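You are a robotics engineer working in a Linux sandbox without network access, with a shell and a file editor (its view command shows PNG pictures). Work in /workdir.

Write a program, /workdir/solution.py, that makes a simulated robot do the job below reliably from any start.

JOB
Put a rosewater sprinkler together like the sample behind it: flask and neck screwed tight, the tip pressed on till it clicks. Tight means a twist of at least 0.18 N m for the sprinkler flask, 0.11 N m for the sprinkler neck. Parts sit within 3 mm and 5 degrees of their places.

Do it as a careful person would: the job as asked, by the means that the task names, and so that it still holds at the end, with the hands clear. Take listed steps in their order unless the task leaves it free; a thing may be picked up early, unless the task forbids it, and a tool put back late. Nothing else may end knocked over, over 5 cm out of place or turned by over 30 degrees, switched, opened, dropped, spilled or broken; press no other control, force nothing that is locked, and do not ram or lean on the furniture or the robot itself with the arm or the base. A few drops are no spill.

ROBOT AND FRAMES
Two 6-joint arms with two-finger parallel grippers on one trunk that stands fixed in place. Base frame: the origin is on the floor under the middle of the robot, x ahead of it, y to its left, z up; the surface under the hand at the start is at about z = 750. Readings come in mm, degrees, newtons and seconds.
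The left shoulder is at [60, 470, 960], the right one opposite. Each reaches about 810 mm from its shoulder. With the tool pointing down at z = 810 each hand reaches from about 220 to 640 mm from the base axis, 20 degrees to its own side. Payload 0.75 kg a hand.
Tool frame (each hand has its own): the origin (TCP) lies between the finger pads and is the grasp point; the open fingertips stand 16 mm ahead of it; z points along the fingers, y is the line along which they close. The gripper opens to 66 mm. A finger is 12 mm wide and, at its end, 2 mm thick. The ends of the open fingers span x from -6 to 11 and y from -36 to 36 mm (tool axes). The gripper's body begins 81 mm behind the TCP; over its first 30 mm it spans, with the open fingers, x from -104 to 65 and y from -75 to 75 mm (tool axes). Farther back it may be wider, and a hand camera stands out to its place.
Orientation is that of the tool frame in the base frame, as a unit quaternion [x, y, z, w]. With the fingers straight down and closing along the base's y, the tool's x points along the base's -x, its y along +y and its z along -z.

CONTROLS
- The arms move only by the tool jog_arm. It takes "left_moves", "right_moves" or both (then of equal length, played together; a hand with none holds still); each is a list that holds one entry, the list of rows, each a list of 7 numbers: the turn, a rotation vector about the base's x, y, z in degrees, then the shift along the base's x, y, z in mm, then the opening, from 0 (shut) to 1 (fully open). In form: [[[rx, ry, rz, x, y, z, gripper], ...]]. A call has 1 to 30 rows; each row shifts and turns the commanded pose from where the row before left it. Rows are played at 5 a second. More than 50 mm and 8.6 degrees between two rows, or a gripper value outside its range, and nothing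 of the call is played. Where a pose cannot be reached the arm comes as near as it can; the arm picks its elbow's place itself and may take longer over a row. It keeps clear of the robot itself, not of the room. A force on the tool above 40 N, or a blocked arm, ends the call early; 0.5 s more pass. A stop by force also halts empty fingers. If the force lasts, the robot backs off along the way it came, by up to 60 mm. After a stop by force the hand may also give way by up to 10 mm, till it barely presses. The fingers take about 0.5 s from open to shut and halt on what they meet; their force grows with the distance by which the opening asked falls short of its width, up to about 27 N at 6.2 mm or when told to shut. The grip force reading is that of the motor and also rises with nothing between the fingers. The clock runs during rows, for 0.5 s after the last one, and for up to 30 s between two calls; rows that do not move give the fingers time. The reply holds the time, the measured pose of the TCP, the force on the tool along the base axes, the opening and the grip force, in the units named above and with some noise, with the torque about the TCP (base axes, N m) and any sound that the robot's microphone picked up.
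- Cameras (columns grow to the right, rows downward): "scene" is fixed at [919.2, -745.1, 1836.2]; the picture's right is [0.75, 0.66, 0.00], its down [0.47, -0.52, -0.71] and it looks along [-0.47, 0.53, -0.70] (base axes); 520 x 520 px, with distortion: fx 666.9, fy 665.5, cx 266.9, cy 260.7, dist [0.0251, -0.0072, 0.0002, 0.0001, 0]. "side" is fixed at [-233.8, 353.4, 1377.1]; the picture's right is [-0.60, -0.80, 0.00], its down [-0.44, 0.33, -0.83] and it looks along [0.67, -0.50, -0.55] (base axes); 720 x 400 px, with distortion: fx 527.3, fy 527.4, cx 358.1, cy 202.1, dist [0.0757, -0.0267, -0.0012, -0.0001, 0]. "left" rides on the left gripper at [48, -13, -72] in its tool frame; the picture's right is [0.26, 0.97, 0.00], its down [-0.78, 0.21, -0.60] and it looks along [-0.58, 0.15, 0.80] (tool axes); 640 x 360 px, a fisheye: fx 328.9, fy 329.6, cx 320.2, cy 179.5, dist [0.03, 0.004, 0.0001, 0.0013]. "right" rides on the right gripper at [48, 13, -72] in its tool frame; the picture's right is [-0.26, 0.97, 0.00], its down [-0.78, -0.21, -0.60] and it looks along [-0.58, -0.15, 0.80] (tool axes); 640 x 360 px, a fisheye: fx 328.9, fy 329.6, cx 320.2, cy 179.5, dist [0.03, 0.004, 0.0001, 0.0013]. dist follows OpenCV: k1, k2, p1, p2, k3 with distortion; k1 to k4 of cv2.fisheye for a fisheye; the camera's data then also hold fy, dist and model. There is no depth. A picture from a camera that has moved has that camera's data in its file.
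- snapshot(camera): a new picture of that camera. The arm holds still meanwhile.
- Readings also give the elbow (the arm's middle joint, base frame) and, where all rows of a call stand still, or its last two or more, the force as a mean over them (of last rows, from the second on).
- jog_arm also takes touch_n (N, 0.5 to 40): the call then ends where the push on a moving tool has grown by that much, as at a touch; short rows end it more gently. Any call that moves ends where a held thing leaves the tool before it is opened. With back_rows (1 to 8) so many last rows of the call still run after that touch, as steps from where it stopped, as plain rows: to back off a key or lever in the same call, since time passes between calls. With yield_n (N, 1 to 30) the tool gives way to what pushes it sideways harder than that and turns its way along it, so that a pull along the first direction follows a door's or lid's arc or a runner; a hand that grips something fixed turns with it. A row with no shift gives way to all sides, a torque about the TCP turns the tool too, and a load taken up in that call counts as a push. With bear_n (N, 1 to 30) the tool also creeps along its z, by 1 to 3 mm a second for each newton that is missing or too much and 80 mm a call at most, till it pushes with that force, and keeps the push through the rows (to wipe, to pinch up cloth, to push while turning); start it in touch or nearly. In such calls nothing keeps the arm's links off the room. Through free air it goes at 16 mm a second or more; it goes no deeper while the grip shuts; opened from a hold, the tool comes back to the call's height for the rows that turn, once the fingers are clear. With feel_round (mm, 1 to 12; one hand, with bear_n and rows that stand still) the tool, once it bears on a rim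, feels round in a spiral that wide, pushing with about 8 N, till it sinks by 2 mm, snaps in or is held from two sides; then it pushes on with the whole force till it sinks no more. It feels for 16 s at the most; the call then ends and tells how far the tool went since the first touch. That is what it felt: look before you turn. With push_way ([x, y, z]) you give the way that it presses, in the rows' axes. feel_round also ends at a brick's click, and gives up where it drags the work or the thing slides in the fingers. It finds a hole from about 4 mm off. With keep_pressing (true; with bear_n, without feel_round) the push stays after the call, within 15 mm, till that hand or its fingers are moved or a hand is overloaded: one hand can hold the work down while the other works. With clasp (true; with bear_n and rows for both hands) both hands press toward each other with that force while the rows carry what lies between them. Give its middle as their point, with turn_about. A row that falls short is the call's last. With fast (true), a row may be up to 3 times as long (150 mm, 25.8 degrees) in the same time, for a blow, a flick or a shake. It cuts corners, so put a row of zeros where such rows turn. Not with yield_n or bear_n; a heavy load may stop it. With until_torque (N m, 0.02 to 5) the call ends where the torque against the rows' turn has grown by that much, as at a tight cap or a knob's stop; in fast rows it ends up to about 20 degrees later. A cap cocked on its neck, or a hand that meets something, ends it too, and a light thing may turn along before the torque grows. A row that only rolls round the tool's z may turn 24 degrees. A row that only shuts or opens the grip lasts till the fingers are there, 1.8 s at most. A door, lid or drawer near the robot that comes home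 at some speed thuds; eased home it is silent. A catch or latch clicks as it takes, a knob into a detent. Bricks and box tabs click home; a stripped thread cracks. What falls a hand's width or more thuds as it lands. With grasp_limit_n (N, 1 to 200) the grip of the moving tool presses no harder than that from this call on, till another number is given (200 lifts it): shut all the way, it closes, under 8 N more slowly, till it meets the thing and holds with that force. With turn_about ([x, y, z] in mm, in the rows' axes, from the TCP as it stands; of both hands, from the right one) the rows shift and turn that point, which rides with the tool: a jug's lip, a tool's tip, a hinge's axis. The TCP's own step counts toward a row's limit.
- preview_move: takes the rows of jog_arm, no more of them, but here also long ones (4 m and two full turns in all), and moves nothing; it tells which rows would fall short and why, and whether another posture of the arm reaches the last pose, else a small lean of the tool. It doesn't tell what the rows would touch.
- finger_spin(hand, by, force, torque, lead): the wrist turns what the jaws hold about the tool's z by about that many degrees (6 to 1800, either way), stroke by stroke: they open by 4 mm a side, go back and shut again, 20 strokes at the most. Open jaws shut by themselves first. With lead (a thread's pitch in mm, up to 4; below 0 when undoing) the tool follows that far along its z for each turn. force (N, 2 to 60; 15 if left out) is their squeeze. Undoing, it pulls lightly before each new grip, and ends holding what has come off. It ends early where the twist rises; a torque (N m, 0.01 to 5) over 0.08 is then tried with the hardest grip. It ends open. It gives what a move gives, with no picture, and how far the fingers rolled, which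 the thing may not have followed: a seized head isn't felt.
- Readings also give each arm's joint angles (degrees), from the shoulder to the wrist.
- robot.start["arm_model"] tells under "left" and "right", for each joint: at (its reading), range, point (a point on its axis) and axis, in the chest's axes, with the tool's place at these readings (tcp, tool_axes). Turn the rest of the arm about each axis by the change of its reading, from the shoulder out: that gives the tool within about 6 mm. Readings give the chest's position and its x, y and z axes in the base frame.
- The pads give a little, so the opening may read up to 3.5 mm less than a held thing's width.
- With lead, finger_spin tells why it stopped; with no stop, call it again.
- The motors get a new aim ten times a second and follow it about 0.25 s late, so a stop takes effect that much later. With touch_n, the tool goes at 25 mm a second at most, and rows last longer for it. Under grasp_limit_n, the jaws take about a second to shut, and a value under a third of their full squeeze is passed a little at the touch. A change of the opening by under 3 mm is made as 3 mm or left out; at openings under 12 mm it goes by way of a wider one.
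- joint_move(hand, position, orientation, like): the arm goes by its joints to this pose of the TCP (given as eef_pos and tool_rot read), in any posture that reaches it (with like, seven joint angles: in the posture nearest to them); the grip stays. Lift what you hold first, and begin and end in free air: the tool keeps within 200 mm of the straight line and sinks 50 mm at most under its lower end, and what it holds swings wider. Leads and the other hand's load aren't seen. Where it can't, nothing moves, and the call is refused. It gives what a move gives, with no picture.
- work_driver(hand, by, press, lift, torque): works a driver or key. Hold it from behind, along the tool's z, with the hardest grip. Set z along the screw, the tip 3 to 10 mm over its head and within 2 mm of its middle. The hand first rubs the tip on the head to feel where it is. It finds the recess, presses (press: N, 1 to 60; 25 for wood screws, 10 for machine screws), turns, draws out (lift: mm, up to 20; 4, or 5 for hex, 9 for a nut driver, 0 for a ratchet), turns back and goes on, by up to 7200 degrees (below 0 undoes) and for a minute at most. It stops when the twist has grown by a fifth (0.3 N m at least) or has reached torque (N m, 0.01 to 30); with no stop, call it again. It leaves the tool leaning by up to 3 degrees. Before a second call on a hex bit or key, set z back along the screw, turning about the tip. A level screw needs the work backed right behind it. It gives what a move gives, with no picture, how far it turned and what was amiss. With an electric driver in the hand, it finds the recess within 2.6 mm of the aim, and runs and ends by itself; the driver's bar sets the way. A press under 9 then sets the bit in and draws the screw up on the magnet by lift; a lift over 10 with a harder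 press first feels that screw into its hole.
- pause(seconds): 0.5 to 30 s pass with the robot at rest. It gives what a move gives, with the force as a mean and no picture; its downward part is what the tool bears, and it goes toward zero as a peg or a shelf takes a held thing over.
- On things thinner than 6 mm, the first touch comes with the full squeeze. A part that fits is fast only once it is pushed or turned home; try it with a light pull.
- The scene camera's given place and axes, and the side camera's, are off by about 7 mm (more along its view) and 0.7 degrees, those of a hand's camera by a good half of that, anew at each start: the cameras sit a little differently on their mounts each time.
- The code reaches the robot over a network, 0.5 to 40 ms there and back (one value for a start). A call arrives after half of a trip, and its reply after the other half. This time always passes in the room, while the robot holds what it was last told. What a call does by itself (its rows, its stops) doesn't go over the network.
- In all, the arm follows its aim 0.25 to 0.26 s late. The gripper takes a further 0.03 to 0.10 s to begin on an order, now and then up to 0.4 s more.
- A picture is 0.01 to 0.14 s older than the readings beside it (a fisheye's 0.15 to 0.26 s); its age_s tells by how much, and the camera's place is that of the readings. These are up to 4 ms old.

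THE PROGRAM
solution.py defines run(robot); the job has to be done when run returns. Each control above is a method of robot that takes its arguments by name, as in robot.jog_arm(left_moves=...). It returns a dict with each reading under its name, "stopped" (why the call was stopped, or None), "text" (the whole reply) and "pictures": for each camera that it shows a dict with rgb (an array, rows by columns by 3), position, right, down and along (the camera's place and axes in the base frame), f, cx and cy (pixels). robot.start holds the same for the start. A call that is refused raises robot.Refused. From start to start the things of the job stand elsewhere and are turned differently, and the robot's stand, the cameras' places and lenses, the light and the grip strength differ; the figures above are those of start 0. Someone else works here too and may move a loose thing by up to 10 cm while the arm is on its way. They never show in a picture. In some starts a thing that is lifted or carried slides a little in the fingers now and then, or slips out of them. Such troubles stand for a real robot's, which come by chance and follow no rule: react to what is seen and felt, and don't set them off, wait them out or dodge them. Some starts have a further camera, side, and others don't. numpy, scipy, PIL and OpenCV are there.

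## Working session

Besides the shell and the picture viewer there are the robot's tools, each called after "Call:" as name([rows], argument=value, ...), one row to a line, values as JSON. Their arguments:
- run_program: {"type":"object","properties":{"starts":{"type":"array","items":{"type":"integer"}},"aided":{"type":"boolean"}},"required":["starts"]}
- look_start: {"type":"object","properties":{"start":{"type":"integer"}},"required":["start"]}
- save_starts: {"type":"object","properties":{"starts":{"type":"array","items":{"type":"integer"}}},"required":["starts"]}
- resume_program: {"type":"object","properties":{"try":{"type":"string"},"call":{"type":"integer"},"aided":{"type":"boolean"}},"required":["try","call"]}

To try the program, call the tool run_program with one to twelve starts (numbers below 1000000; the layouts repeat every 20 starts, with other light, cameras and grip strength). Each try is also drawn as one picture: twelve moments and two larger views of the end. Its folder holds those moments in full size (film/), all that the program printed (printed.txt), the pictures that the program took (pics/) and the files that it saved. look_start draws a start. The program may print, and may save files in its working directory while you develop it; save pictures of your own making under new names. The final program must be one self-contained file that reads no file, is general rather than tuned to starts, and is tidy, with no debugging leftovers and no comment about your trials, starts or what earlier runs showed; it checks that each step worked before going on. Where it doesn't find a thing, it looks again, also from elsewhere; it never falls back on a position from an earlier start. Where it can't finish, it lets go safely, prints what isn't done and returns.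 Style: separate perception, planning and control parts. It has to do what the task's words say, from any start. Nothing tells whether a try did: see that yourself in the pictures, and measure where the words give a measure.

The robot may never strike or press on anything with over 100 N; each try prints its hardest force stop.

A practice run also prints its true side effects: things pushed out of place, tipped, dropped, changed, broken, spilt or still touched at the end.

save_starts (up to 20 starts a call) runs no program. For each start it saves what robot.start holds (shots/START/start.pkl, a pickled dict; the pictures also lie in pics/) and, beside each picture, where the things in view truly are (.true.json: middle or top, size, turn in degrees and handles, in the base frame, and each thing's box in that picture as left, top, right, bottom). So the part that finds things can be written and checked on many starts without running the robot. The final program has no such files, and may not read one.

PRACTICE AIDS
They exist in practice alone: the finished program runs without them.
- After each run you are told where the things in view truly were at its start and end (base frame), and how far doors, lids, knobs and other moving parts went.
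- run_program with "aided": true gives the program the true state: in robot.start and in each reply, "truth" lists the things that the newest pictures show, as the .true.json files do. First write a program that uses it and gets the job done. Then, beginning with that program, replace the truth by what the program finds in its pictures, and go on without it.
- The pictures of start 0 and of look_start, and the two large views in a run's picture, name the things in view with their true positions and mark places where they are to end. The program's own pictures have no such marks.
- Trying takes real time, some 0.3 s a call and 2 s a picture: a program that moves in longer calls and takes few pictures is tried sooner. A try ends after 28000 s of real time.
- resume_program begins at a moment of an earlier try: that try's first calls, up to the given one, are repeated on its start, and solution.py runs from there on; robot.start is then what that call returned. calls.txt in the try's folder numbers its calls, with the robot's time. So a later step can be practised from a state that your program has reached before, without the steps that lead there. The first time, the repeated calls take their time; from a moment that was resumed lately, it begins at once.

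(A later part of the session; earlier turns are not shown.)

```bash
cd /workdir && ls && wc -l src/*.py && cat src/e_control.py
```

```text
an1.py
an2.py
armfit.py
bundle.py
cam.py
col.py
cues.npy
dev.txt
dev2.py
dev3.py
devlib.py
devtruth.py
e1.py
e10.py
e11.py
e12.py
e13.py
e14.py
e15.py
e16.py
e17.py
e18.py
e19.py
e2.py
e20.py
e21.py
e22.py
e23.py
e24.py
e25.py
e26.py
e27.py
e3.py
e4.py
e5.py
e6.py
e7.py
e8.py
e9.py
ed.py
final_v1.py
final_v2.py
final_v3.py
final_v4.py
fingerfit.py
fit004.pkl
fitset.py
fm_left.npy
fm_right.npy
hold.py
jc.py
jl.py
kin.py
lg.py
mk.sh
mkdev.sh
mkfinal.py
mkres.sh
moves.pkl
off.py
off2.py
ov.py
p1.py
p10.py
p11.py
p12.py
p2.py
p3.py
p4.py
p5.py
p6.py
p7.py
p8.py
p9.py
pics
prof.pkl
pv.py
rect.py
replay.py
restore.py
route.pkl
runs
shapes.py
shots
sm.py
solution.py
src
src_v1
src_v2
src_v3
src_v4
src_v5
src_v6
src_v7
st
start0
state.py
t1.py
t10.py
t11.py
t12.py
t13.py
t14.py
t15.py
t16.py
t17.py
t18.py
t19.py
t2.py
t20.py
t21.py
t22.py
t23.py
t24.py
t25.py
t26.py
t27.py
t28.py
t29.py
t3.py
t30.py
t31.py
t32.py
t33.py
t34.py
t35.py
t36.py
t37.py
t38.py
t39.py
t4.py
t40.py
t41.py
t42.py
t43.py
t44.py
t45.py
t46.py
t47.py
t48.py
t49.py
t5.py
t50.py
t51.py
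t6.py
t7.py
t8.py
t9.py
tips.pkl
tools.py
v
   412 src/a_geometry.py
   386 src/b_belief.py
   379 src/c_eyes.py
   432 src/d_planning.py
   631 src/e_control.py
    11 src/f_main.py
  2251 total


# ======================================================================== control: one arm

class Arm:
    """Drives one arm to true poses, making up for the sag and the dead bands of its soft joints."""
    DEAD_BAND = np.array([0.13, 0.8, 0.38, 0.12, 0.19, 0.1])
    FINEST = np.array([0.04, 0.06, 0.06, 0.08, 0.08, 0.1])
    STIFFNESS = np.array([1.5, 3.5, 3.5, 0.5, 1.2, 0.3])
    WRIST_FRICTION = 0.04

    def __init__(self, hand, robot, eyes, planner):
        self.hand, self.robot, self.eyes, self.planner = hand, robot, eyes, planner
        self.belief, self.chain = eyes.belief, eyes.belief.chains[hand]
        side = 1 if hand == "left" else -1
        self.home = pose([250, 300 * side, 1080], tool_axes(-40 * side))
        self.command, self.command_known = read_pose(eyes.reading, hand), False
        self.sag = np.array([0.0, -1.0, -0.3, 0.0, 0.0, 0.0])
        self.opening, self.grip = min(1.0, self.read("finger_gap") / OPENING), None

    def read(self, name):
        return self.eyes.reading[self.hand + "_" + name]

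    @property
    def joints(self):
        return self.belief.joints[self.hand]

    @property
    def tool(self):
        return self.belief.pose(self.hand)

    def jump(self, command):
        """Goes to a pose by the joints, after which the commanded pose is known exactly."""
        like = self.chain.to_reading(self.joints)
        try:
            reply = self.robot.joint_move(hand=self.hand, position=command[:3, 3].tolist(), like=like,
                                          orientation=Rotation.from_matrix(command[:3, :3]).as_quat().tolist())
        except self.robot.Refused:
            return
        self.eyes.note(reply)
        self.command, self.command_known = command, not reply["stopped"]

    def recover_command(self):
        """A stop leaves the commanded pose unknown; this, in free air, makes it known again."""
        if not self.command_known:
            self.jump(self.command)

    def _play(self, commands, rest=0, **options):
        """Plays commanded poses as rows, then so many rows that stand still. Returns why it was stopped, if it was."""
        commands = [*commands, *[[self.command, *commands][-1]] * rest]
        for first in range(0, len(commands), 30):
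            batch = [self.command, *commands[first:first + 30]]
            rows = [[*difference(b, a).tolist(), self.opening] for a, b in zip(batch, batch[1:])]
            reply = self.robot.jog_arm(**{self.hand + "_moves": [rows]}, **options)
            self.eyes.note(reply)
            self.command = batch[-1]
            if reply["stopped"]:
                self.command, self.command_known = self.chain.forward(self.joints + self.sag), False
                return reply["stopped"]
        return None

    def _follow(self, path, push=0.0, free=True, rest=0):
        if path is None:
            raise Setback(f"the {self.hand} hand finds no way")
        path = np.array(path)
        steps = np.diff([self.joints, *path], axis=0)
        bend = self.chain.forward_rates(path[-1])[1][5] / DEG / 1000 * -push / self.STIFFNESS
        ways = np.where(np.abs(bend) > 0.05, np.sign(bend), np.clip(steps * len(path) / self.FINEST, -1, 1))
        aims = [self.command, *(self.chain.forward(aim) for aim in path + self.sag + bend + ways * self.DEAD_BAND)]
        commands = []
        for a, b in zip(aims, aims[1:]):
            change = difference(b, a)
            count = int(max(np.linalg.norm(change[3:]) / 45, np.linalg.norm(change[:3]) / 8)) + 1
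            commands += [pose(a[:3, 3] + share * change[3:], turn(share * change[:3]) @ a[:3, :3])
                         for share in np.arange(1, count + 1) / count]
        stopped = self._play(commands, rest)
        if stopped:
            raise Setback(f"the {self.hand} arm was stopped: {stopped}")
        if free:
            gain = 0.8 if np.abs(steps[:, :5].sum(0)).max() > 4 else 0.35
            self.sag = np.clip(self.sag + gain * np.abs(ways[-1]) * (path[-1] - self.joints), -4, 4)

    def go(self, goal, step=12.0, **manner):
        """Goes straight to a pose; push (N) adds a downward force, and free tells that nothing is being touched."""
        self._follow(self.planner.line(self.hand, self.joints, goal, step), **manner)

    def travel(self, goal, load=None):
        """Goes to a pose over whatever is in the way and comes to rest there."""
        self._follow(self.planner.route(self.hand, goal, self.read("finger_gap"), load), rest=2)
        self.recover_command()

    def settle(self, goal, leeway, tolerance=0.6, tries=4):
        """Corrects until the tool is at a pose, or up to so much above or below it."""
        for _ in range(tries):
            miss = difference(goal, self.tool)
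            if np.linalg.norm(miss[3:5]) < tolerance and abs(miss[5]) < leeway and np.abs(miss[:2]).max() < tolerance:
                return
            self.go(shifted(goal, -miss[5] * UP) if 0 < miss[5] < leeway else goal, step=2.0)

    def press(self, force, start=None):
        """Bears down with about this force where the tool stands, or straight under a start; zero takes the force off."""
        goal = self.tool if start is None else shifted(start, (self.tool - start)[2, 3] * UP)
        self.go(goal, push=force, free=False, rest=1)

    def roll(self, angle, step=20.0, rest=0, **options):
        """Turns the tool about its own z. Returns why it was stopped, if it was."""
        count = int(abs(angle) / step) + 1
        return self._play([self.command @ pose(rotation=turn(UP * angle * k / count)) for k in range(1, count + 1)],
                          rest, **options)

    def twist(self, readings):
        """The mean twist that the tool exerts about its z, less the wrist's own friction."""
        torques = [self.read("torque")]
        while len(torques) < readings:
            self._play([], rest=1)
            torques.append(self.read("torque"))
        return -np.mean(torques, axis=0) @ self.tool[:3, 2] - self.WRIST_FRICTION

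    def set_gap(self, gap):
        self.opening = float(min(1.0, gap / OPENING))
        self._play([], rest=4)

    def shut(self, grip):
        self.grip = grip
        self.set_gap(0)

    def holds_something(self):
        return self.opening == 0 and self.read("finger_gap") > 5

    def holds_properly(self):
        return self.holds_something() and -4.5 < self.read("finger_gap") - self.grip.width < 1.5


# ======================================================================== control: the job

class Assembler:
    """Carries out the steps of the job and checks each of them."""
    ON_TABLE = (0.02, 0.02, 0.01, 2.0, 2.0, 0.1)
    ON_STUD = (0.7, 0.7, 0.01, 0.4, 0.4, 1.5)
    IN_HAND = (1.5, 1.5, 0.01, 0.8, 0.8, 0.7)
    NUDGED = (0, 0, 0, 1.5, 1.5, 0)
    RELIEF = {"neck": 6.0, "flask": 5.2, "bead": 0.0, "foot": 4.0}
    TOUCH = 1.5
    STROKE_START, STROKE_END = 160.0, -150.0
    FREE_TURN = 1050.0
    MOST_SETBACKS, MOST_REPEATS = 16, 5

    def __init__(self, robot):
        self.eyes = Eyes(robot)
        self.belief = self.eyes.belief
        self.planner = Planner(self.belief)
        self.arms = {hand: Arm(hand, robot, self.eyes, self.planner) for hand in HANDS}
        self.to_do = list(PARTS)[1:]
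        self.turned = dict.fromkeys(PARTS, 0.0)

    def load(self, hand):
        part = self.belief.held(hand)
        return Gripper.around(SHAPES[part], self.belief.relative(part, hand)) if part else None

    def park(self, hand):
        arm = self.arms[hand]
        if np.linalg.norm((arm.tool - arm.home)[:3, 3]) > 40:
            arm.travel(arm.home, self.load(hand))

    def use(self, hand):
        """The arm of a hand, with the other one out of its way."""
        self.park(OTHER[hand])
        return self.arms[hand]

    def height(self, part):
        return self.belief.relative(part, PARTS[part].base)[2, 3]

    def destination(self, part):
        return outward(self.belief.pose(PARTS[part].base), PARTS[part].loose * UP)

    def lean(self, part):
        return angle_between(self.belief.pose(part)[:3, 2], UP)

    def top(self, point, radius):
        """The height of the highest thing that stands so near to a point."""
        points = np.vstack([[*point[:2], TABLE_Z], *self.planner.room().points.values()])
        return points[np.linalg.norm((points - point)[:, :2], axis=1) < radius, 2].max()

    # ---------------------------------------------------------------- looking

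    def see(self, cameras, *needed):
        """Looks through these cameras and makes sure that the needed things are still where they were."""
        eyes = self.eyes
        eyes.moved.clear()
        pictures = [eyes.look(camera) for camera in cameras]
        for name in needed:
            if any(name in self.belief.stack(mover) for mover in eyes.moved):
                raise Setback(f"the {name} has been moved")
            if eyes.gone(name, pictures) and not self.belief.carrier(name):
                raise Setback(f"the {name} is not where it was")

    def survey(self, suspects):
        """Finds the things from above, then learns the errors of both arms and cameras from nearer views.

        Parts that are lost, lie about or are suspect are then sought one by one.
        """
        eyes, belief, pictures = self.eyes, self.belief, []
        for views in (slice(2), slice(2, None)):
            for hand in HANDS:
                arm = self.use(hand)
                for view in self.planner.overviews(hand)[views]:
                    if views.stop or eyes.missing - {"sample"}:
                        pictures += self.look_from(arm, [view])
            eyes.missing |= {name for name in (*BOARDS, "foot")
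                             if not any(eyes.shows(picture, part) for picture, part in product(pictures, belief.stack(name)))}
        if eyes.missing - {"sample"}:
            raise Setback("not found: " + ", ".join(eyes.missing))
        self.planner.mark_area()
        for hand, board in zip(HANDS[::-1], BOARDS[::-1]):
            between = (2 * belief.position(board) + belief.position("foot")) / 3
            pictures += self.look_from(self.use(hand), self.planner.close_views(hand, between))
        for part in self.to_do:
            if not belief.carrier(part) and eyes.unconfirmed(part, pictures):
                belief.bodies.pop(part, None)
        if not eyes.moved:
            eyes.refit(pictures)
        if self.planner.table_edge == np.inf:
            self.planner.table_edge = eyes.table_edge(self.planner.area[:, 0].min())
        for part in self.to_do:
            if part in (*belief.strays(), *suspects) and part in belief.bodies and not belief.carrier(part):
                self.examine(part, belief.pose(part))
            if part not in belief.bodies and not any(self.examine(part, rough) for rough in eyes.glimpse(part, pictures)):
                raise Setback(f"the {part} is not found")
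        eyes.first_survey = eyes.first_survey or (belief.copy(), pictures)

    def look_from(self, arm, views):
        pictures = []
        for view in views:
            arm.travel(view, self.load(arm.hand))
            pictures.append(self.eyes.look(arm.hand))
        return pictures

    def examine(self, part, rough):
        """Looks from near by at the place where a part seems to be. Returns whether it is there."""
        self.belief.put(part, None, rough, self.eyes.ASTRAY)
        arm = self.use(self.planner.nearer_hand(rough[:3, 3]))
        pictures = self.look_from(arm, self.planner.near_views(arm.hand, part))
        del self.belief.bodies[part]
        return bool(pictures) and self.eyes.pin_down(part, rough, pictures)

    # ---------------------------------------------------------------- taking

    def check_hold(self, arm, part):
        if not arm.holds_properly():
            raise Setback(f"the {arm.hand} hand has no proper grip on the {part}")

    def hover(self, arm, part, grip, axes):
        """Goes with open fingers to just over a part, stopping to look before it sinks among its neighbours."""
        def over(height):
            return self.planner.above(arm.hand, backed_off(self.planner.grasp(grip, part, axes), 30), height)
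        arm.set_gap(approach_gap(grip))
        grasp = self.planner.grasp(grip, part, axes)[:3, 3]
        lowest = max(self.top(grasp, 35) + 35, grasp[2] + 45)
        highest = max(lowest, self.top(grasp, 130) + 35)
        arm.travel(over(highest))
        self.see([arm.hand], part)
        for height in np.linspace(highest, lowest, round((highest - lowest) / 30) + 1)[1:]:
            arm.go(over(height), rest=2)
            self.see([arm.hand], part)

    def close_in(self, arm, part, grip, axes):
        """Comes down around a part, looking on the way, and shuts the fingers on it."""
        for rise in (22, 7):
            arm.go(backed_off(self.planner.grasp(grip, part, axes), rise), rest=2)
            self.see([arm.hand], part)
        arm.settle(self.planner.grasp(grip, part, axes), 1.2)
        arm.shut(grip)
        self.check_hold(arm, part)

    def grasp(self, part, bottom):
        """Shuts a free hand on a part, in a way that lets it bring the part to a point if one is given. Returns the arm."""
        choice = self.planner.grip(part, bottom)
        if choice is None:
            raise Setback(f"no grip for the {part} is in reach")
        _, hand, axes = choice
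        arm = self.use(hand)
        self.hover(arm, part, PARTS[part].carry, axes)
        self.close_in(arm, part, PARTS[part].carry, axes)
        return arm

    def take(self, part, bottom=None):
        """Lifts a part off its peg or the ground. Returns the arm."""
        belief = self.belief
        arm = self.grasp(part, bottom)
< truncated lines 449-472 >
...oad is None else np.concatenate([Gripper.fingers(0), load])
        climb = self.top(start[:3, 3], 45) + 10 - Gripper.lowest(boxes, start)
        if climb > 0:
            arm.go(shifted(start, min(climb, 12 if load is None else 30) * UP), step=6, free=False)
            arm.go(self.planner.above(arm.hand, arm.tool, start[2, 3] + max(climb, 15)), rest=2)

    def let_go(self, arm):
        arm.press(0)
        arm.set_gap(arm.read("finger_gap") + 26)
        self.rise(arm)

    def set_down(self, arm, part):
        """Sets a held part on a free spot of the table, as upright as may be; with none in reach, it stays in the hand."""
        belief, place = self.belief, self.planner.spare_place(arm.hand, part)
        if place is None:
            return

        def over(height):
            return shifted(holding_pose(footing(part, belief.relative(part, arm.hand)), *place), height * UP)

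        arm.travel(self.planner.above(arm.hand, over(0), over(45)[2, 3]), self.load(arm.hand))
        belief.loosen(part, self.IN_HAND)
        self.see([arm.hand])
        arm.go(over(10), step=6)
        arm.go(over(0), step=2, push=self.TOUCH, free=False, rest=1)
        self.trace(arm, part, "SET DOWN")
        belief.put(part, None, belief.pose(part), self.eyes.ASTRAY)
        self.let_go(arm)

    def stand_up(self, part):
        """Turns a stray part over, in as many goes as it takes, till it can be brought to its place.

        The tip is nearly round and easily misjudged, so it has to stand upright for that.
        """
        belief, planner = self.belief, self.planner
        for _ in range(self.MOST_REPEATS):
            if part not in belief.strays():
                return
            if (part != "tip" or self.lean(part) < 10) and planner.grip(part, self.destination(part)):
                return
            if not planner.grip(part):
                self.site_foot(crowded=True)
            self.set_down(self.take(part), part)
            if not belief.carrier(part) and not self.examine(part, belief.pose(part)):
                raise Setback(f"the {part} has not stayed where it was set down")

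    def move_foot(self, way):
        """Slides the work, which is too heavy to be lifted at arm's length, over the table; the hand bears most of its weight."""
        belief = self.belief
        handle = next(name for name in self.RELIEF if name in belief.stack("foot"))
        bend, bottom = np.array(way) + belief.position(handle) - belief.position("foot")
        arm = self.grasp(handle, bottom)
        hold = belief.relative(handle, arm.hand)
        goal = holding_pose(hold, bottom, self.putting_axes(arm, handle, hold, bottom))
        belief.hand_over("foot", arm.hand, self.IN_HAND)
        try:
            for stage in (holding_pose(hold, bend, arm.tool[:3, :3]), goal):
                arm.go(stage, step=5, push=-self.RELIEF[handle], free=False, rest=1)
                self.trace(arm, "foot")
                self.check_hold(arm, handle)
            arm.go(shifted(goal, -UP), step=2, free=False, rest=1)
        finally:
            belief.put("foot", None, pose([*belief.position("foot")[:2], TABLE_Z]), self.ON_TABLE)
        self.let_go(arm)
        self.see([arm.hand], "foot")

    def site_foot(self, crowded=False):
        """Brings the foot to where the hands can work on it. Once it bears parts, it is moved only if it has to be."""
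        belief, planner = self.belief, self.planner
        if crowded or len(belief.stack("foot")) == 1 or not planner.driver(belief.position("foot")):
            way = planner.slide()
            if way and np.linalg.norm(way[-1] - belief.position("foot")) > 10:
                self.move_foot(way)
        if not planner.driver(belief.position("foot")):
            raise Setback("the foot is out of reach")

    def watch(self, arm, point):
        """Brings the other hand to where it sees a point from the side. Returns the cameras that see the point."""
        other = self.arms[OTHER[arm.hand]]
        lookout = self.planner.lookout(other.hand, point)
        if lookout is None:
            return [arm.hand]
        other.travel(lookout)
        return [arm.hand, other.hand]

    def put_on(self, arm, part):
        """Lowers a held part over the stud of its base until it rests. Returns the cameras that see it there."""
        belief, base, rest = self.belief, PARTS[part].base, PARTS[part].loose
        entry = SHAPES[base].height
        allowance, steepest = PARTS[part].play
        axes = self.putting_axes(arm, part, belief.relative(part, arm.hand), belief.position(base) + rest * UP)

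        def over(height):
            return holding_pose(belief.relative(part, arm.hand), outward(belief.pose(base), height * UP), axes)

        def look(loosen=True):
            self.check_hold(arm, part)
            if loosen:
                belief.loosen(part, self.IN_HAND)
                belief.loosen("foot", self.NUDGED)
            self.see(cameras, part, "foot")
            self.trace(arm, part)

        self.park(OTHER[arm.hand])
        arm.travel(self.planner.above(arm.hand, over(entry), over(entry + 30)[2, 3]), self.load(arm.hand))
        cameras = self.watch(arm, outward(belief.pose(base), entry * UP))
        look()
        for _ in range(9):
            arm.go(over(entry + 14), step=5, rest=2)
            look(loosen=False)
            arm.go(over(entry + 7), step=2, rest=2)
            look(loosen=False)
            arm.settle(over(entry + 3.5), 2.2)
            arm.go(over(entry - 4), step=1.5, free=False, rest=1)
            self.trace(arm, part)
            for push in (0, 1.5, 3):
                if self.height(part) > rest + allowance / 3 and (push < 2 or self.height(part) < entry - 3):
                    deepest = rest - 1 if self.height(part) < entry - 3 else self.height(part) - 3
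                    arm.go(over(deepest), step=2, push=push, free=False, rest=1)
                    self.trace(arm, part)
            look()
            if self.height(part) < rest + allowance and self.lean(part) < steepest:
                self.seat(part, rest)
                return cameras
            arm.go(shifted(arm.tool, (entry + 16 - self.height(part)) * UP), step=3, free=False, rest=2)
            look()
        raise Setback(f"the {part} does not go onto the {base}")

    def seat(self, part, height):
        self.belief.put(part, PARTS[part].base, pose(height * UP), self.ON_STUD)
        self.belief.loosen("foot", self.NUDGED)

    # ---------------------------------------------------------------- screwing

    def screw(self, part, holder):
        """Turns a part that rests on its thread until it is tight, taking hold anew for each stroke of the wrist."""
        belief, grip = self.belief, PARTS[part].thread.grip
        ready = (holder and holder.hand == self.planner.driver(belief.position("foot"))
                 and angle_between(holder.tool[:3, 2], -UP) < 2.5)
        if ready:
            self.spin(holder, part)
        if holder:
            self.let_go(holder)
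            self.see([holder.hand], part)
        self.site_foot()
        arm = self.use(self.planner.driver(belief.position("foot")))
        heading = self.planner.heading(arm.hand, belief.position("foot"))
        if not ready:
            self.hover(arm, part, grip, tool_axes(heading))
        arm.set_gap(approach_gap(grip))
        for _ in range(8):
            arm.go(shifted(grasp_pose(grip, belief.pose(part), tool_axes(heading + arm.joints[5])), 26 * UP))
            arm.recover_command()
            arm.roll(arm.joints[5] - self.STROKE_START)
            self.close_in(arm, part, grip, tool_axes(heading + self.STROKE_START))
            twist = self.spin(arm, part) and self.tighten(arm, part)
            if twist:
                print(f"The {part} is screwed tight with about {twist:.2f} N m.")
                self.let_go(arm)
                self.seat(part, PARTS[part].home)
                return arm
            arm.press(0)
            arm.set_gap(approach_gap(grip))
            arm.go(shifted(arm.tool, 10 * UP), step=6, free=False)
        raise Setback(f"the {part} does not get tight")

    def spin(self, arm, part):
        """Turns a gripped part quickly along the free length of its thread. Returns whether the wrist can go on to tighten."""
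        start, loose, home = arm.joints[5], PARTS[part].loose, PARTS[part].home
        angle, stopped = min(start - self.STROKE_END, self.FREE_TURN - self.turned[part]), None
        if angle > 10:
            arm.press(4)
            stopped = arm.roll(angle, until_torque=0.1)
            self.turned[part] = self.FREE_TURN if stopped else self.turned[part] + angle
            self.trace(arm, part, self.turned[part])
        self.seat(part, loose + (home - loose) * self.turned[part] / self.FREE_TURN)
        return not stopped and arm.joints[5] > self.STROKE_END + 80

    def tighten(self, arm, part):
        """Turns a gripped part in small steps until the twist is well over what is needed or grows no more.

        Returns that twist, or None if the part is not tight yet.
        """
        _, needed, push = PARTS[part].thread
        twist, strains = 0.0, []
        arm.press(push)
        while arm.joints[5] > self.STROKE_END and len(strains) < 14:
            if arm.roll(8.0 if twist < 0.4 * needed else 3.0, rest=2):
                return None
            self.check_hold(arm, part)
            twist = arm.twist(1)
            if twist > 0.5 * needed or len(strains) > 1:
                twist = arm.twist(5)
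                strains += [twist] * bool(twist > 0.5 * needed)
            self.trace(arm, part, 'twist %.3f' % twist)
            if twist > 1.3 * needed + 0.03:
                return twist
        twist = np.mean(sorted(strains)[-3:]) if len(strains) > 2 else 0.0
        return twist if twist > needed + 0.03 else None

    # ---------------------------------------------------------------- pressing

    def press_home(self, part, holder):
        """Pushes a gripped part down, harder and harder, until it clicks."""
        arm = holder or self.grasp(part, self.belief.position(part))
        start, clicked = arm.tool, False
        for force in (6, 9, 11, 13, 15, 17):
            arm.press(force, start)
            self.trace(arm, part, force)
            clicked = any(sound in self.eyes.reading["text"] for sound in ("snap", "click"))
            if clicked or not arm.holds_properly():
                break
        self.seat(part, PARTS[part].home if clicked else PARTS[part].loose)
        self.let_go(arm)
        if not clicked:
            self.belief.hand_over(part, None, self.eyes.ASTRAY)
            raise Setback(f"the {part} does not click")
        print(f"The {part} has clicked home.")

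    def press_square(self, part):
        """Presses on a part's top with shut fingers, as it may have clicked in askew. Returns the arm."""
        belief, planner, place = self.belief, self.planner, self.belief.position(part)
        arm = self.use(planner.nearer_hand(place))
        axes = tool_axes(planner.heading(arm.hand, place))

        def over(height):
            return pose(outward(belief.pose(part), (SHAPES[part].height + height) * UP) - axes @ Gripper.FINGERTIP, axes)

        axes = planner.above(arm.hand, over(0), over(30)[2, 3])[:3, :3]
        arm.travel(over(24))
        self.see([arm.hand], part)
        arm.go(over(10), step=4, rest=2)
        self.see([arm.hand], part)
        arm.set_gap(0)
        arm.settle(over(3), 1.5)
        arm.go(over(0), step=1.5, free=False, rest=1)
        start = arm.tool
        for force in (5, 8, 10, 0):
            arm.press(force, start)
            self.trace(arm, part, force)
        arm.go(shifted(arm.tool, 12 * UP), step=4, free=False)
        self.let_go(arm)
        return arm

    # ---------------------------------------------------------------- the whole

    def fit(self, part):
        """Brings a part from wherever it is to its place and fastens it."""
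        belief, holder, cameras = self.belief, None, []
        if part not in belief.stack("foot"):
            self.site_foot()
            self.stand_up(part)
            if not belief.carrier(part):
                self.take(part, self.destination(part))
            holder = self.arms[belief.carrier(part)]
            cameras = self.put_on(holder, part)
        if PARTS[part].thread:
            cameras = self.watch(self.screw(part, holder), belief.position(part))
        elif PARTS[part].home < PARTS[part].loose:
            if holder or self.height(part) > PARTS[part].home + 2.5:
                self.press_home(part, holder)
            cameras = self.watch(self.press_square(part), belief.position(part))
        elif holder:
            self.let_go(holder)
        self.see(cameras, part)
        self.trace(self.arms["left"], part, "FITTED")
        if abs(self.height(part) - PARTS[part].home) > 2.5 or self.lean(part) > 4.5:
            raise Setback(f"the {part} does not sit in its place")

    def withdraw(self):
        """Gets both hands empty and clear of the work."""
        belief = self.belief
        for arm in self.arms.values():
            if not arm.holds_something():
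                belief.bodies.pop(belief.held(arm.hand), None)
            if belief.held(arm.hand):
                self.rise(arm)
            else:
                self.let_go(arm)
        for hand in sorted(HANDS, key=lambda hand: (bool(belief.held(hand)), -self.arms[hand].tool[2, 3])):
            if belief.held(hand):
                self.set_down(self.arms[hand], belief.held(hand))
            self.park(hand)

    def assemble(self):
        """Fits the parts in their order. Whatever goes wrong, it clears the hands and looks at everything anew."""
        setbacks = Counter()
        for arm in self.arms.values():
            arm.jump(arm.home)
        while self.to_do and sum(setbacks.values()) < self.MOST_SETBACKS and self.MOST_REPEATS not in setbacks.values():
            try:
                if setbacks:
                    self.withdraw()
                self.survey(suspects=self.to_do[:1] if max(setbacks.values(), default=0) > 1 else [])
                while self.to_do:
                    self.fit(self.to_do[0])
                    self.to_do.pop(0)
            except Exception as setback:
                print(f"Setback: {setback}.")
                self.blame(setback)
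                setbacks[str(setback)] += 1

    def finish(self):
        """Ends with the hands empty and clear of the work. Returns whether they are."""
        for _ in range(3):
            try:
                self.withdraw()
            except Exception as setback:
                print(f"Setback while withdrawing: {setback}.")
                continue
            if not any(arm.holds_something() for arm in self.arms.values()):
                return True
        return False

    def blame(self, *args):
        pass

    def trace(self, *args):
        pass
```

```bash
cd /workdir && cat src/f_main.py
```

```text
def run(robot):
    assembler = Assembler(robot)
    assembler.assemble()
    if not assembler.finish():
        print("Not done: the hands are not clear of the work.")
    if assembler.to_do:
        print(f"Not done: the sprinkler lacks its {', '.join(assembler.to_do)}.")
    else:
        print("The sprinkler is put together.")
```

```bash
cd /workdir && sed -n 268,310p src/e_control.py; echo -------; cat src/b_belief.py
```

```text
        for rise in (22, 7):
            arm.go(backed_off(self.planner.grasp(grip, part, axes), rise), rest=2)
            self.see([arm.hand], part)
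        arm.settle(self.planner.grasp(grip, part, axes), 1.2)
        arm.shut(grip)
        self.check_hold(arm, part)

    def grasp(self, part, bottom):
        """Shuts a free hand on a part, in a way that lets it bring the part to a point if one is given. Returns the arm."""
        choice = self.planner.grip(part, bottom)
        if choice is None:
            raise Setback(f"no grip for the {part} is in reach")
        _, hand, axes = choice
        arm = self.use(hand)
        self.hover(arm, part, PARTS[part].carry, axes)
        self.close_in(arm, part, PARTS[part].carry, axes)
        return arm

    def take(self, part, bottom=None):
        """Lifts a part off its peg or the ground. Returns the arm."""
        belief = self.belief
        arm = self.grasp(part, bottom)
        sigma = self.IN_HAND if belief.bodies[part].parent else np.multiply(self.IN_HAND, 2.5)
        belief.hand_over(part, arm.hand, sigma)
        self.turned[part] = 0.0
        self.see([arm.hand])
        start = arm.tool
        arm.go(shifted(start, 20 * UP), step=3, free=False)
        arm.go(shifted(start, 34 * UP), step=5, rest=2)
        self.check_hold(arm, part)
        belief.loosen(part, sigma)
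        self.see([arm.hand], part)
        return arm

    # ---------------------------------------------------------------- putting

    def putting_axes(self, arm, part, hold, bottom):
        putting = self.planner.putting(arm.hand, part, hold, bottom, self.planner.room())
        if putting is None:
            raise Setback(f"the {part} cannot be put down as it is held")
        return putting[1]

    def rise(self, arm):
-------


# ======================================================================== perception: pictures

class Picture:
    """A picture with its colours sorted into materials, and with the robot's own parts masked."""

    def __init__(self, camera, data, joints, gaps):
        self.camera, self.joints, self.gaps, self.fits = camera, joints, gaps, {}
        self.lens = Lens(data)
        self.given = given_pose(data)
        rgb = data["rgb"].astype(np.float32)
        lab = cv2.cvtColor(cv2.GaussianBlur(rgb / 255, (0, 0), 0.7), cv2.COLOR_RGB2Lab)
        self.materials = self._materials(rgb)
        self.colour = np.dstack([lab * np.float32([0.6, 1, 1]), 20 * ramp(self.materials[ENAMEL], 0.35, 1)])
        self.masked = self._robot_mask(rgb)
        self.specks = self._specks(rgb)

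    @staticmethod
    def _specks(rgb):
        """How much darker than its near surroundings each pixel is."""
        light = cv2.GaussianBlur(rgb.mean(2), (0, 0), 0.6)
        around = cv2.morphologyEx(light, cv2.MORPH_CLOSE, cv2.getStructuringElement(cv2.MORPH_ELLIPSE, (7, 7)))
        return (around - light) / (around + 20)

    @staticmethod
    def _materials(rgb):
        smooth = np.log(cv2.GaussianBlur(rgb, (0, 0), 0.8) + 12)
        red, yellow = smooth[..., 0] - smooth[..., 1], smooth[..., 1] - smooth[..., 2]
        light = rgb.mean(2)
        grey = (light > 60) & (rgb.max(2) < 245) & (np.abs(red - 0.03) < 0.1) & (np.abs(yellow - 0.1) < 0.11)
        if grey.sum() < 100:
            grey = np.ones_like(grey)
        red, yellow, level = red - np.median(red[grey]), yellow - np.median(yellow[grey]), np.median(light[grey])
        glare = ramp(smooth[..., :2].mean(2), np.log(min(1.45 * level, 225) + 12), np.log(min(1.8 * level, 250) + 13))
        lit = ramp(light, 25, 45)
        felt = ramp(-red, 0.12, 0.3)
        wood = ramp(red, 0.04, 0.13) * ramp(yellow, 0.03, 0.1) * lit
        brass = np.maximum(ramp(yellow, 0.06, 0.18) * ramp(red, -0.35, -0.15) * ramp(red, 0.22, 0.12) * lit, glare)
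        copper = np.maximum(ramp(red, 0.12, 0.3), 0.7 * glare)
        enamel = cv2.morphologyEx(ramp(-red, 0.38, 0.68), cv2.MORPH_CLOSE, cv2.getStructuringElement(cv2.MORPH_ELLIPSE, (7, 7)))
        rubber = ramp(light, 0.7 * level, 0.4 * level) * (1 - felt)
        return np.float32([felt, wood, brass, copper, np.maximum(enamel, 0.35 * felt), rubber])

    @staticmethod
    def _robot_mask(rgb):
        smooth = cv2.GaussianBlur(rgb, (0, 0), 1.5)
        light = smooth.mean(2)
        dark = (light < 0.42 * np.percentile(light, 75)) & (smooth[..., 1] - smooth[..., 0] < 9)
        dark = cv2.morphologyEx(dark.astype(np.uint8), cv2.MORPH_OPEN, np.ones((5, 5)))
        _, labels, stats, _ = cv2.connectedComponentsWithStats(dark)
        large = stats[:, cv2.CC_STAT_AREA] > 1500
        large[0] = False
        return cv2.dilate(large[labels].astype(np.uint8), np.ones((9, 9))) > 0

    def without(self, camera, bodies):
        """The same picture with some solids of revolution, given as shapes and poses, masked as well."""
        twin, mask = copy(self), np.zeros(self.masked.shape, np.uint8)
        for shape, frame in bodies:
            rings = inward(camera, outward(frame, shape.rings))
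            for pair in zip(rings, rings[1:]):
                if np.min(pair, axis=(0, 1))[2] > 5:
                    cv2.fillConvexPoly(mask, cv2.convexHull(np.int32(self.lens.project(np.vstack(pair)).round())), 1)
        twin.masked = self.masked | (cv2.dilate(mask, np.ones((5, 5))) > 0)
        return twin

    def unmasked(self):
        twin = copy(self)
        twin.masked = np.zeros_like(self.masked)
        return twin

    @staticmethod
    def sample(image, pixels):
        pixels = pixels.astype(np.float32)
        return cv2.remap(image, pixels[..., 0], pixels[..., 1], cv2.INTER_LINEAR, borderMode=cv2.BORDER_REPLICATE)

    def material_at(self, camera, points, material):
        """How much the picture shows of a material at some points, and whether it shows those points at all."""
        local = inward(camera, points)
        pixels = self.lens.project(local)
        shown = (local[..., 2] > 5) & self.lens.covers(pixels)
        columns, rows = np.moveaxis(np.round(pixels).astype(int) * shown[..., None], -1, 0)
        shown &= ~self.masked[rows, columns]
        return self.materials[material, rows, columns] * shown, shown

    def contrast(self, camera, inner, outer, material):
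        """How much more of a material shows at the inner points than at the outer ones, and which pairs show."""
        (inside, shown), (outside, also_shown) = (self.material_at(camera, points, material) for points in (inner, outer))
        return (inside - outside) * (shown & also_shown), shown & also_shown

    def match(self, outline, spread):
        """For each outline point: how far along its normal the fitting edge lies, and how clear that edge is."""
        reach = np.ceil(3 * spread.max() + 2.5)
        steps = np.arange(-reach, reach + 0.1, 0.5)
        normals = outline["normal"]
        pixels = outline["pixel"][:, None] + steps[:, None] * normals[:, None]
        sideways = np.c_[normals[:, 1], -normals[:, 0]][:, None]
        colour = sum(self.sample(self.colour, pixels + k * sideways) for k in (-1, 0, 1)) / 3
        rows = np.arange(len(normals))
        material = np.array([self.sample(layer, pixels) for layer in self.materials])[outline["material"], rows]
        slope = np.linalg.norm(colour[:, 2:] - colour[:, :-2], axis=2)[:, 2:-2]
        middle, steps = slope[:, 1:-1], steps[4:-4]
        crease = (outline["kind"] == CREASE)[:, None]
        gate = np.where(crease, 0.5 * (0.05 + material[:, :-8]), 0.05 + material[:, :-8] * (1 - 0.7 * material[:, 8:]))
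        quality = ((middle >= slope[:, :-2]) & (middle > slope[:, 2:])) * middle / (middle + 5) * gate
        score = quality * np.exp(-steps ** 2 / (2 * spread[:, None] ** 2)) * (np.abs(steps) < 3 * spread[:, None])
        best = score.argmax(1)
        before, peak, after = (slope[rows, best + k] for k in range(3))
        fraction = 0.25 * (before - after) / np.minimum(before - 2 * peak + after, -1e-6)
        found = score[rows, best] > 0
        return (steps[best] + fraction) * found, quality[rows, best] * found


def given_pose(data):
    axes = Rotation.from_matrix(np.c_[data["right"], data["down"], data["along"]]).as_matrix()
    return pose(data["position"], axes)


def read_pose(reading, hand):
    return pose(reading[hand + "_eef_pos"], Rotation.from_quat(reading[hand + "_tool_rot"]).as_matrix())


# ======================================================================== perception: where things are

# A thing with its nominal place in the frame of its parent: the room (None), a hand or another body.
Body = namedtuple("Body", "shape parent place")


class Belief:
    """One Gaussian over the arms' joint errors, the cameras' mounts and the poses of all bodies.

    Each has a block of six numbers. Pictures update them all at once, by fitting outlines to edges.
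    """
    JOINT_ERROR = np.array([1.5, 1.5, 1.5, 2.5, 2.5, 3.0])
    JOINT_DRIFT = np.array([0.06, 0.08, 0.08, 0.15, 0.15, 0.15])
    DRIFT_LENGTH = 15.0
    HAND_MOUNT = np.array([0.45, 0.45, 0.45, 2.5, 2.5, 5.0])
    FIXED_MOUNT = np.array([0.6, 0.6, 0.6, 6.0, 6.0, 12.0])
    EDGE_NOISE = 1.5
    SPREADS = (9.0, 6.0, 4.0, 2.8, 2.0, 1.4, 1.1)

    def __init__(self, start):
        self.mean, self.covariance = np.zeros(0), np.zeros((0, 0))
        self.blocks, self.priors, self.bodies = {}, {}, {}
        self.chains = {hand: Chain(start, hand) for hand in HANDS}
        self.mounts = {hand: inverse(read_pose(start, hand)) @ given_pose(start["pictures"][hand]) for hand in HANDS}
        self.joints = {hand: self.chains[hand].zero for hand in HANDS}
        self.cameras = tuple(start["pictures"])
        for hand in HANDS:
            self._restart(("error", hand), self.JOINT_ERROR)
            self._restart(("drift", hand), self.JOINT_DRIFT)
        for camera in self.cameras:
            self._restart(("mount", camera), self.HAND_MOUNT if camera in HANDS else self.FIXED_MOUNT)

    # ---------------------------------------------------------------- bookkeeping

    def _restart(self, key, sigma):
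        if key not in self.blocks:
            self.blocks[key] = slice(len(self.mean), len(self.mean) + 6)
            self.mean, self.covariance = np.pad(self.mean, (0, 6)), np.pad(self.covariance, (0, 6))
        block = self.blocks[key]
        self.priors[key] = np.square(sigma)
        self.mean[block] = self.covariance[block] = self.covariance[:, block] = 0
        self.covariance[block, block] = np.diag(self.priors[key])

    def copy(self):
        twin = copy(self)
        for field in ("mean", "covariance", "blocks", "priors", "bodies", "joints"):
            setattr(twin, field, getattr(self, field).copy())
        return twin

    def put(self, name, parent, place, sigma):
        """Starts a body anew at a place in its parent's frame; sigma is for its turn, then its shift."""
        self.bodies[name] = Body(SHAPES[name], parent, place)
        self._restart(name, sigma)

    def swivel(self, name, pivot, rotation):
        """Turns a body about one of its points, in its own axes."""
        block = self.blocks[name]
        moved = pose(self.mean[block][3:], turn(self.mean[block][:3])) @ pose(pivot - rotation @ pivot, rotation)
        self.mean[block] = np.r_[turn_vector(moved[:3, :3]), moved[:3, 3]]

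    def loosen(self, key, sigma):
        block = self.blocks[key]
        self.covariance[block, block] += np.diag(np.square(sigma))

    def forget_certainty(self):
        """Keeps the estimates but returns to the first uncertainty, so that pictures can be used once more."""
        self.covariance = np.diag(np.concatenate([self.priors[key] for key in self.blocks]))

    def hand_over(self, name, parent, sigma):
        """Ties a body, where it stands, to another parent, and adds to its uncertainty."""
        body, block = self.bodies[name], self.blocks[name]
        frame, twists = self.frame(name)
        parent_frame, parent_twists = self.frame(parent)
        change = np.eye(len(self.mean))
        change[block] = np.linalg.solve(self._own_twists(frame, frame), twists - parent_twists)
        self.covariance = change @ self.covariance @ change.T
        self.bodies[name] = body._replace(parent=parent, place=inverse(parent_frame) @ frame)
        self.mean[block] = 0
        self.loosen(name, sigma)

    def follow(self, joints):
        """Takes the arms' new readings; what was learnt for one posture only fades as they leave it."""
        for hand in HANDS:
            keep = self._kept_drift(hand, joints[hand])
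            block = self.blocks["drift", hand]
            self.mean[block] *= keep
            self.covariance[block] *= keep
            self.covariance[:, block] *= keep
            self.loosen(("drift", hand), self.JOINT_DRIFT * np.sqrt(1 - keep ** 2))
            self.joints[hand] = joints[hand]

    def _kept_drift(self, hand, joints):
        way = np.linalg.norm((joints - self.joints[hand]) * [1, 1, 1, 1, 1, 0.1])
        return np.exp(-way / self.DRIFT_LENGTH)

    def held(self, hand):
        """The body that is in a hand, or None."""
        return next((name for name, body in self.bodies.items() if body.parent == hand), None)

    def carrier(self, name):
        """The hand that a body goes with, or None."""
        while name in self.bodies:
            name = self.bodies[name].parent
        return name

    def stack(self, name):
        """A body and all that sit on it."""
        return [name, *(upper for other, body in self.bodies.items() if body.parent == name for upper in self.stack(other))]

    def strays(self):
        """The parts that lie about, neither on their pegs nor on the work nor in a hand."""
        return [name for name, body in self.bodies.items() if name in PARTS and PARTS[name].base and body.parent is None]

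    def ground(self, points):
        """The height of the table, or of a board's felt, under some points."""
        over = [(np.abs(inward(self.pose(name), points)[..., :2]) < SHAPES[name].half).all(-1) for name in BOARDS]
        return TABLE_Z + Board.felt_z * np.any(over, axis=0)

    def joint_error(self, hand, joints):
        """True less read joint angles, near these readings."""
        drift = self.mean[self.blocks["drift", hand]] * self._kept_drift(hand, joints)
        return self.mean[self.blocks["error", hand]] + drift

    # ---------------------------------------------------------------- frames

    @staticmethod
    def _own_twists(frame, nominal):
        axes = frame[:3, :3] * DEG
        return np.block([[axes, np.zeros((3, 3))], [np.cross(frame[:3, 3], axes.T).T, nominal[:3, :3]]])

    def _displaced(self, key, nominal, twists):
        block = self.blocks[key]
        frame = nominal @ pose(self.mean[block][3:], turn(self.mean[block][:3]))
        twists = twists.copy()
        twists[:, block] += self._own_twists(frame, nominal)
        return frame, twists

    def frame(self, name):
        """The pose of a body or a tool, and how each number of the estimate moves it."""
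        twists = np.zeros((6, len(self.mean)))
        if name is None:
            return np.eye(4), twists
        if name in HANDS:
            joints = self.joints[name]
            tool, by_joint = self.chains[name].forward_twists(joints + self.joint_error(name, joints))
            twists[:, self.blocks["error", name]] = twists[:, self.blocks["drift", name]] = by_joint
            return tool, twists
        body = self.bodies[name]
        parent, twists = self.frame(body.parent)
        return self._displaced(name, parent @ body.place, twists)

    def camera_frame(self, picture):
        if picture.camera not in HANDS:
            return self._displaced(("mount", picture.camera), picture.given, self.frame(None)[1])
        tool, twists = self.frame(picture.camera)
        return self._displaced(("mount", picture.camera), tool @ self.mounts[picture.camera], twists)

    def pose(self, name):
        return self.frame(name)[0]

    def position(self, name):
        return self.pose(name)[:3, 3]

    def relative(self, name, other):
        return inverse(self.pose(other)) @ self.pose(name)

    def doubt(self, name, other, point):
        """Covariance of the gap between two frames at a point of the room."""
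        twists = self.frame(name)[1] - self.frame(other)[1]
        rates = twists[3:] + np.cross(twists[:3].T, point).T
        return rates @ self.covariance @ rates.T

    # ---------------------------------------------------------------- fitting

    def outline(self, picture, names, spacing=3.5):
        """The visible edge points of these bodies, with the rate at which the estimate moves each across its edge."""
        camera, camera_twists = self.camera_frame(picture)
        lens, eye = picture.lens, camera[:3, 3]
        frames = {name: self.frame(name) for name in self.bodies}
        seen = [(name, self.bodies[name].shape, *frames[name]) for name in names]
        fingers = None
        if picture.camera in HANDS:
            fingers, (tool, tool_twists) = Fingers(picture.gaps[picture.camera]), self.frame(picture.camera)
            if fingers.gap > Fingers.SMALLEST_GAP:
                seen.append(("fingers", fingers, tool, tool_twists))
        pieces = []
        for name, shape, frame, twists in seen:
            step = spacing * np.linalg.norm(eye - frame[:3, 3]) / lens.focal[0]
            points, tangents, normals, kind, material, weight = shape.edges(inward(frame, eye), step)
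            points = outward(frame, points)
            local = inward(camera, points)
            pixels = lens.project(local)
            keep = (local[:, 2] > 5) & lens.covers(pixels)
            if name != "fingers":
                keep &= ~behind_trunk(eye, points)
                if self.bodies[name].parent != picture.camera:
                    keep[keep] = ~picture.masked[pixels[keep, 1].astype(int), pixels[keep, 0].astype(int)]
                if fingers:
                    keep &= ~fingers.hides(inward(tool, eye), inward(tool, points))
            for other, body in self.bodies.items():
                keep[keep] = ~self._hidden(body.shape, frames[other][0], eye, points[keep], -0.25 if other == name else 1.0)
            rates = np.stack([(lens.project(local[keep] + 1e-2 * axis) - pixels[keep]) / 1e-2 for axis in camera[:3, :3]], -1)
            along = unit(np.einsum("nij,nj->ni", rates, tangents[keep] @ frame[:3, :3].T))
            across = np.c_[-along[:, 1], along[:, 0]]
            gradient = np.einsum("ni,nij->nj", across, rates)
            side = np.where((gradient * (normals[keep] @ frame[:3, :3].T)).sum(1, keepdims=True) < 0, -1.0, 1.0)
            gradient *= side
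            pieces.append(dict(name=np.full(keep.sum(), name), pixel=pixels[keep], normal=across * side, kind=kind[keep],
                               material=material[keep], weight=weight[keep],
                               rate=np.c_[np.cross(points[keep], gradient), gradient] @ (twists - camera_twists)))
        return {key: np.concatenate([piece[key] for piece in pieces]) for key in pieces[0]} if pieces else None

    @staticmethod
    def _hidden(shape, frame, eye, points, grow):
        middle = outward(frame, [0, 0, shape.height / 2]) - eye
        size = np.hypot(shape.radius, shape.height / 2) + 2
        near = np.linalg.norm(np.cross(unit(points - eye), middle), axis=1) < size
        if near.any():
            near[near] = shape.hides(inward(frame, eye), inward(frame, points[near]), grow)
        return near

    def observe(self, picture, names, pins=()):
        """Fits these bodies to the picture. Returns, for each, how well it fits (0 to 1) and its count of edge points.

        Pins (body, point on it, pixel) tell roughly where a body shows; they only start the fit.
        """
        prior, information = self.mean.copy(), np.linalg.inv(self.covariance)
        for _ in range(3 if pins else 0):
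            rates, misses = self._pinned(picture, pins)
            pull = rates.T @ misses / 4 + information @ (prior - self.mean)
            self.mean += np.linalg.solve(information + rates.T @ rates / 4, pull)
        for widest in self.SPREADS:
            outline = self.outline(picture, names)
            if outline is None or len(outline["name"]) < 3:
                self.mean = prior
                return {name: (0.0, 0) for name in names}
            rates = outline["rate"]
            spread = np.clip(2 * np.sqrt(((rates @ self.covariance) * rates).sum(1)), self.SPREADS[-1], widest)
            misses, quality = picture.match(outline, spread)
            step = np.zeros_like(prior)
            for _ in range(5):
                left = misses - rates @ step
                weight = quality * outline["weight"] / (1 + (left / (0.6 * spread)) ** 2) / self.EDGE_NOISE ** 2
                total = information + rates.T @ (rates * weight[:, None])
                step = np.linalg.solve(total, rates.T @ (weight * misses) + information @ (prior - self.mean))
            self.mean += step
        self.covariance = np.linalg.inv((total + total.T) / 2)
        agreement = quality * (np.abs(misses - rates @ step) < 1.2)
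        limb = outline["kind"] == LIMB
        return {name: (float(agreement[mine].mean()) if mine.any() else 0.0, int(mine.sum()))
                for name in (*names, "fingers") for mine in [limb & (outline["name"] == name)]}

    def _pinned(self, picture, pins):
        camera, camera_twists = self.camera_frame(picture)
        rates, misses = [], []
        for name, point, pixel in pins:
            frame, twists = self.frame(name)
            point = outward(frame, point)
            local = inward(camera, point)
            shown = picture.lens.project(local)
            gradient = (picture.lens.project(local + 1e-2 * camera[:3, :3]) - shown).T / 1e-2
            rates.append(np.c_[np.cross(point, gradient), gradient] @ (twists - camera_twists))
            misses.append(pixel - shown)
        return np.vstack(rates), np.concatenate(misses)
```

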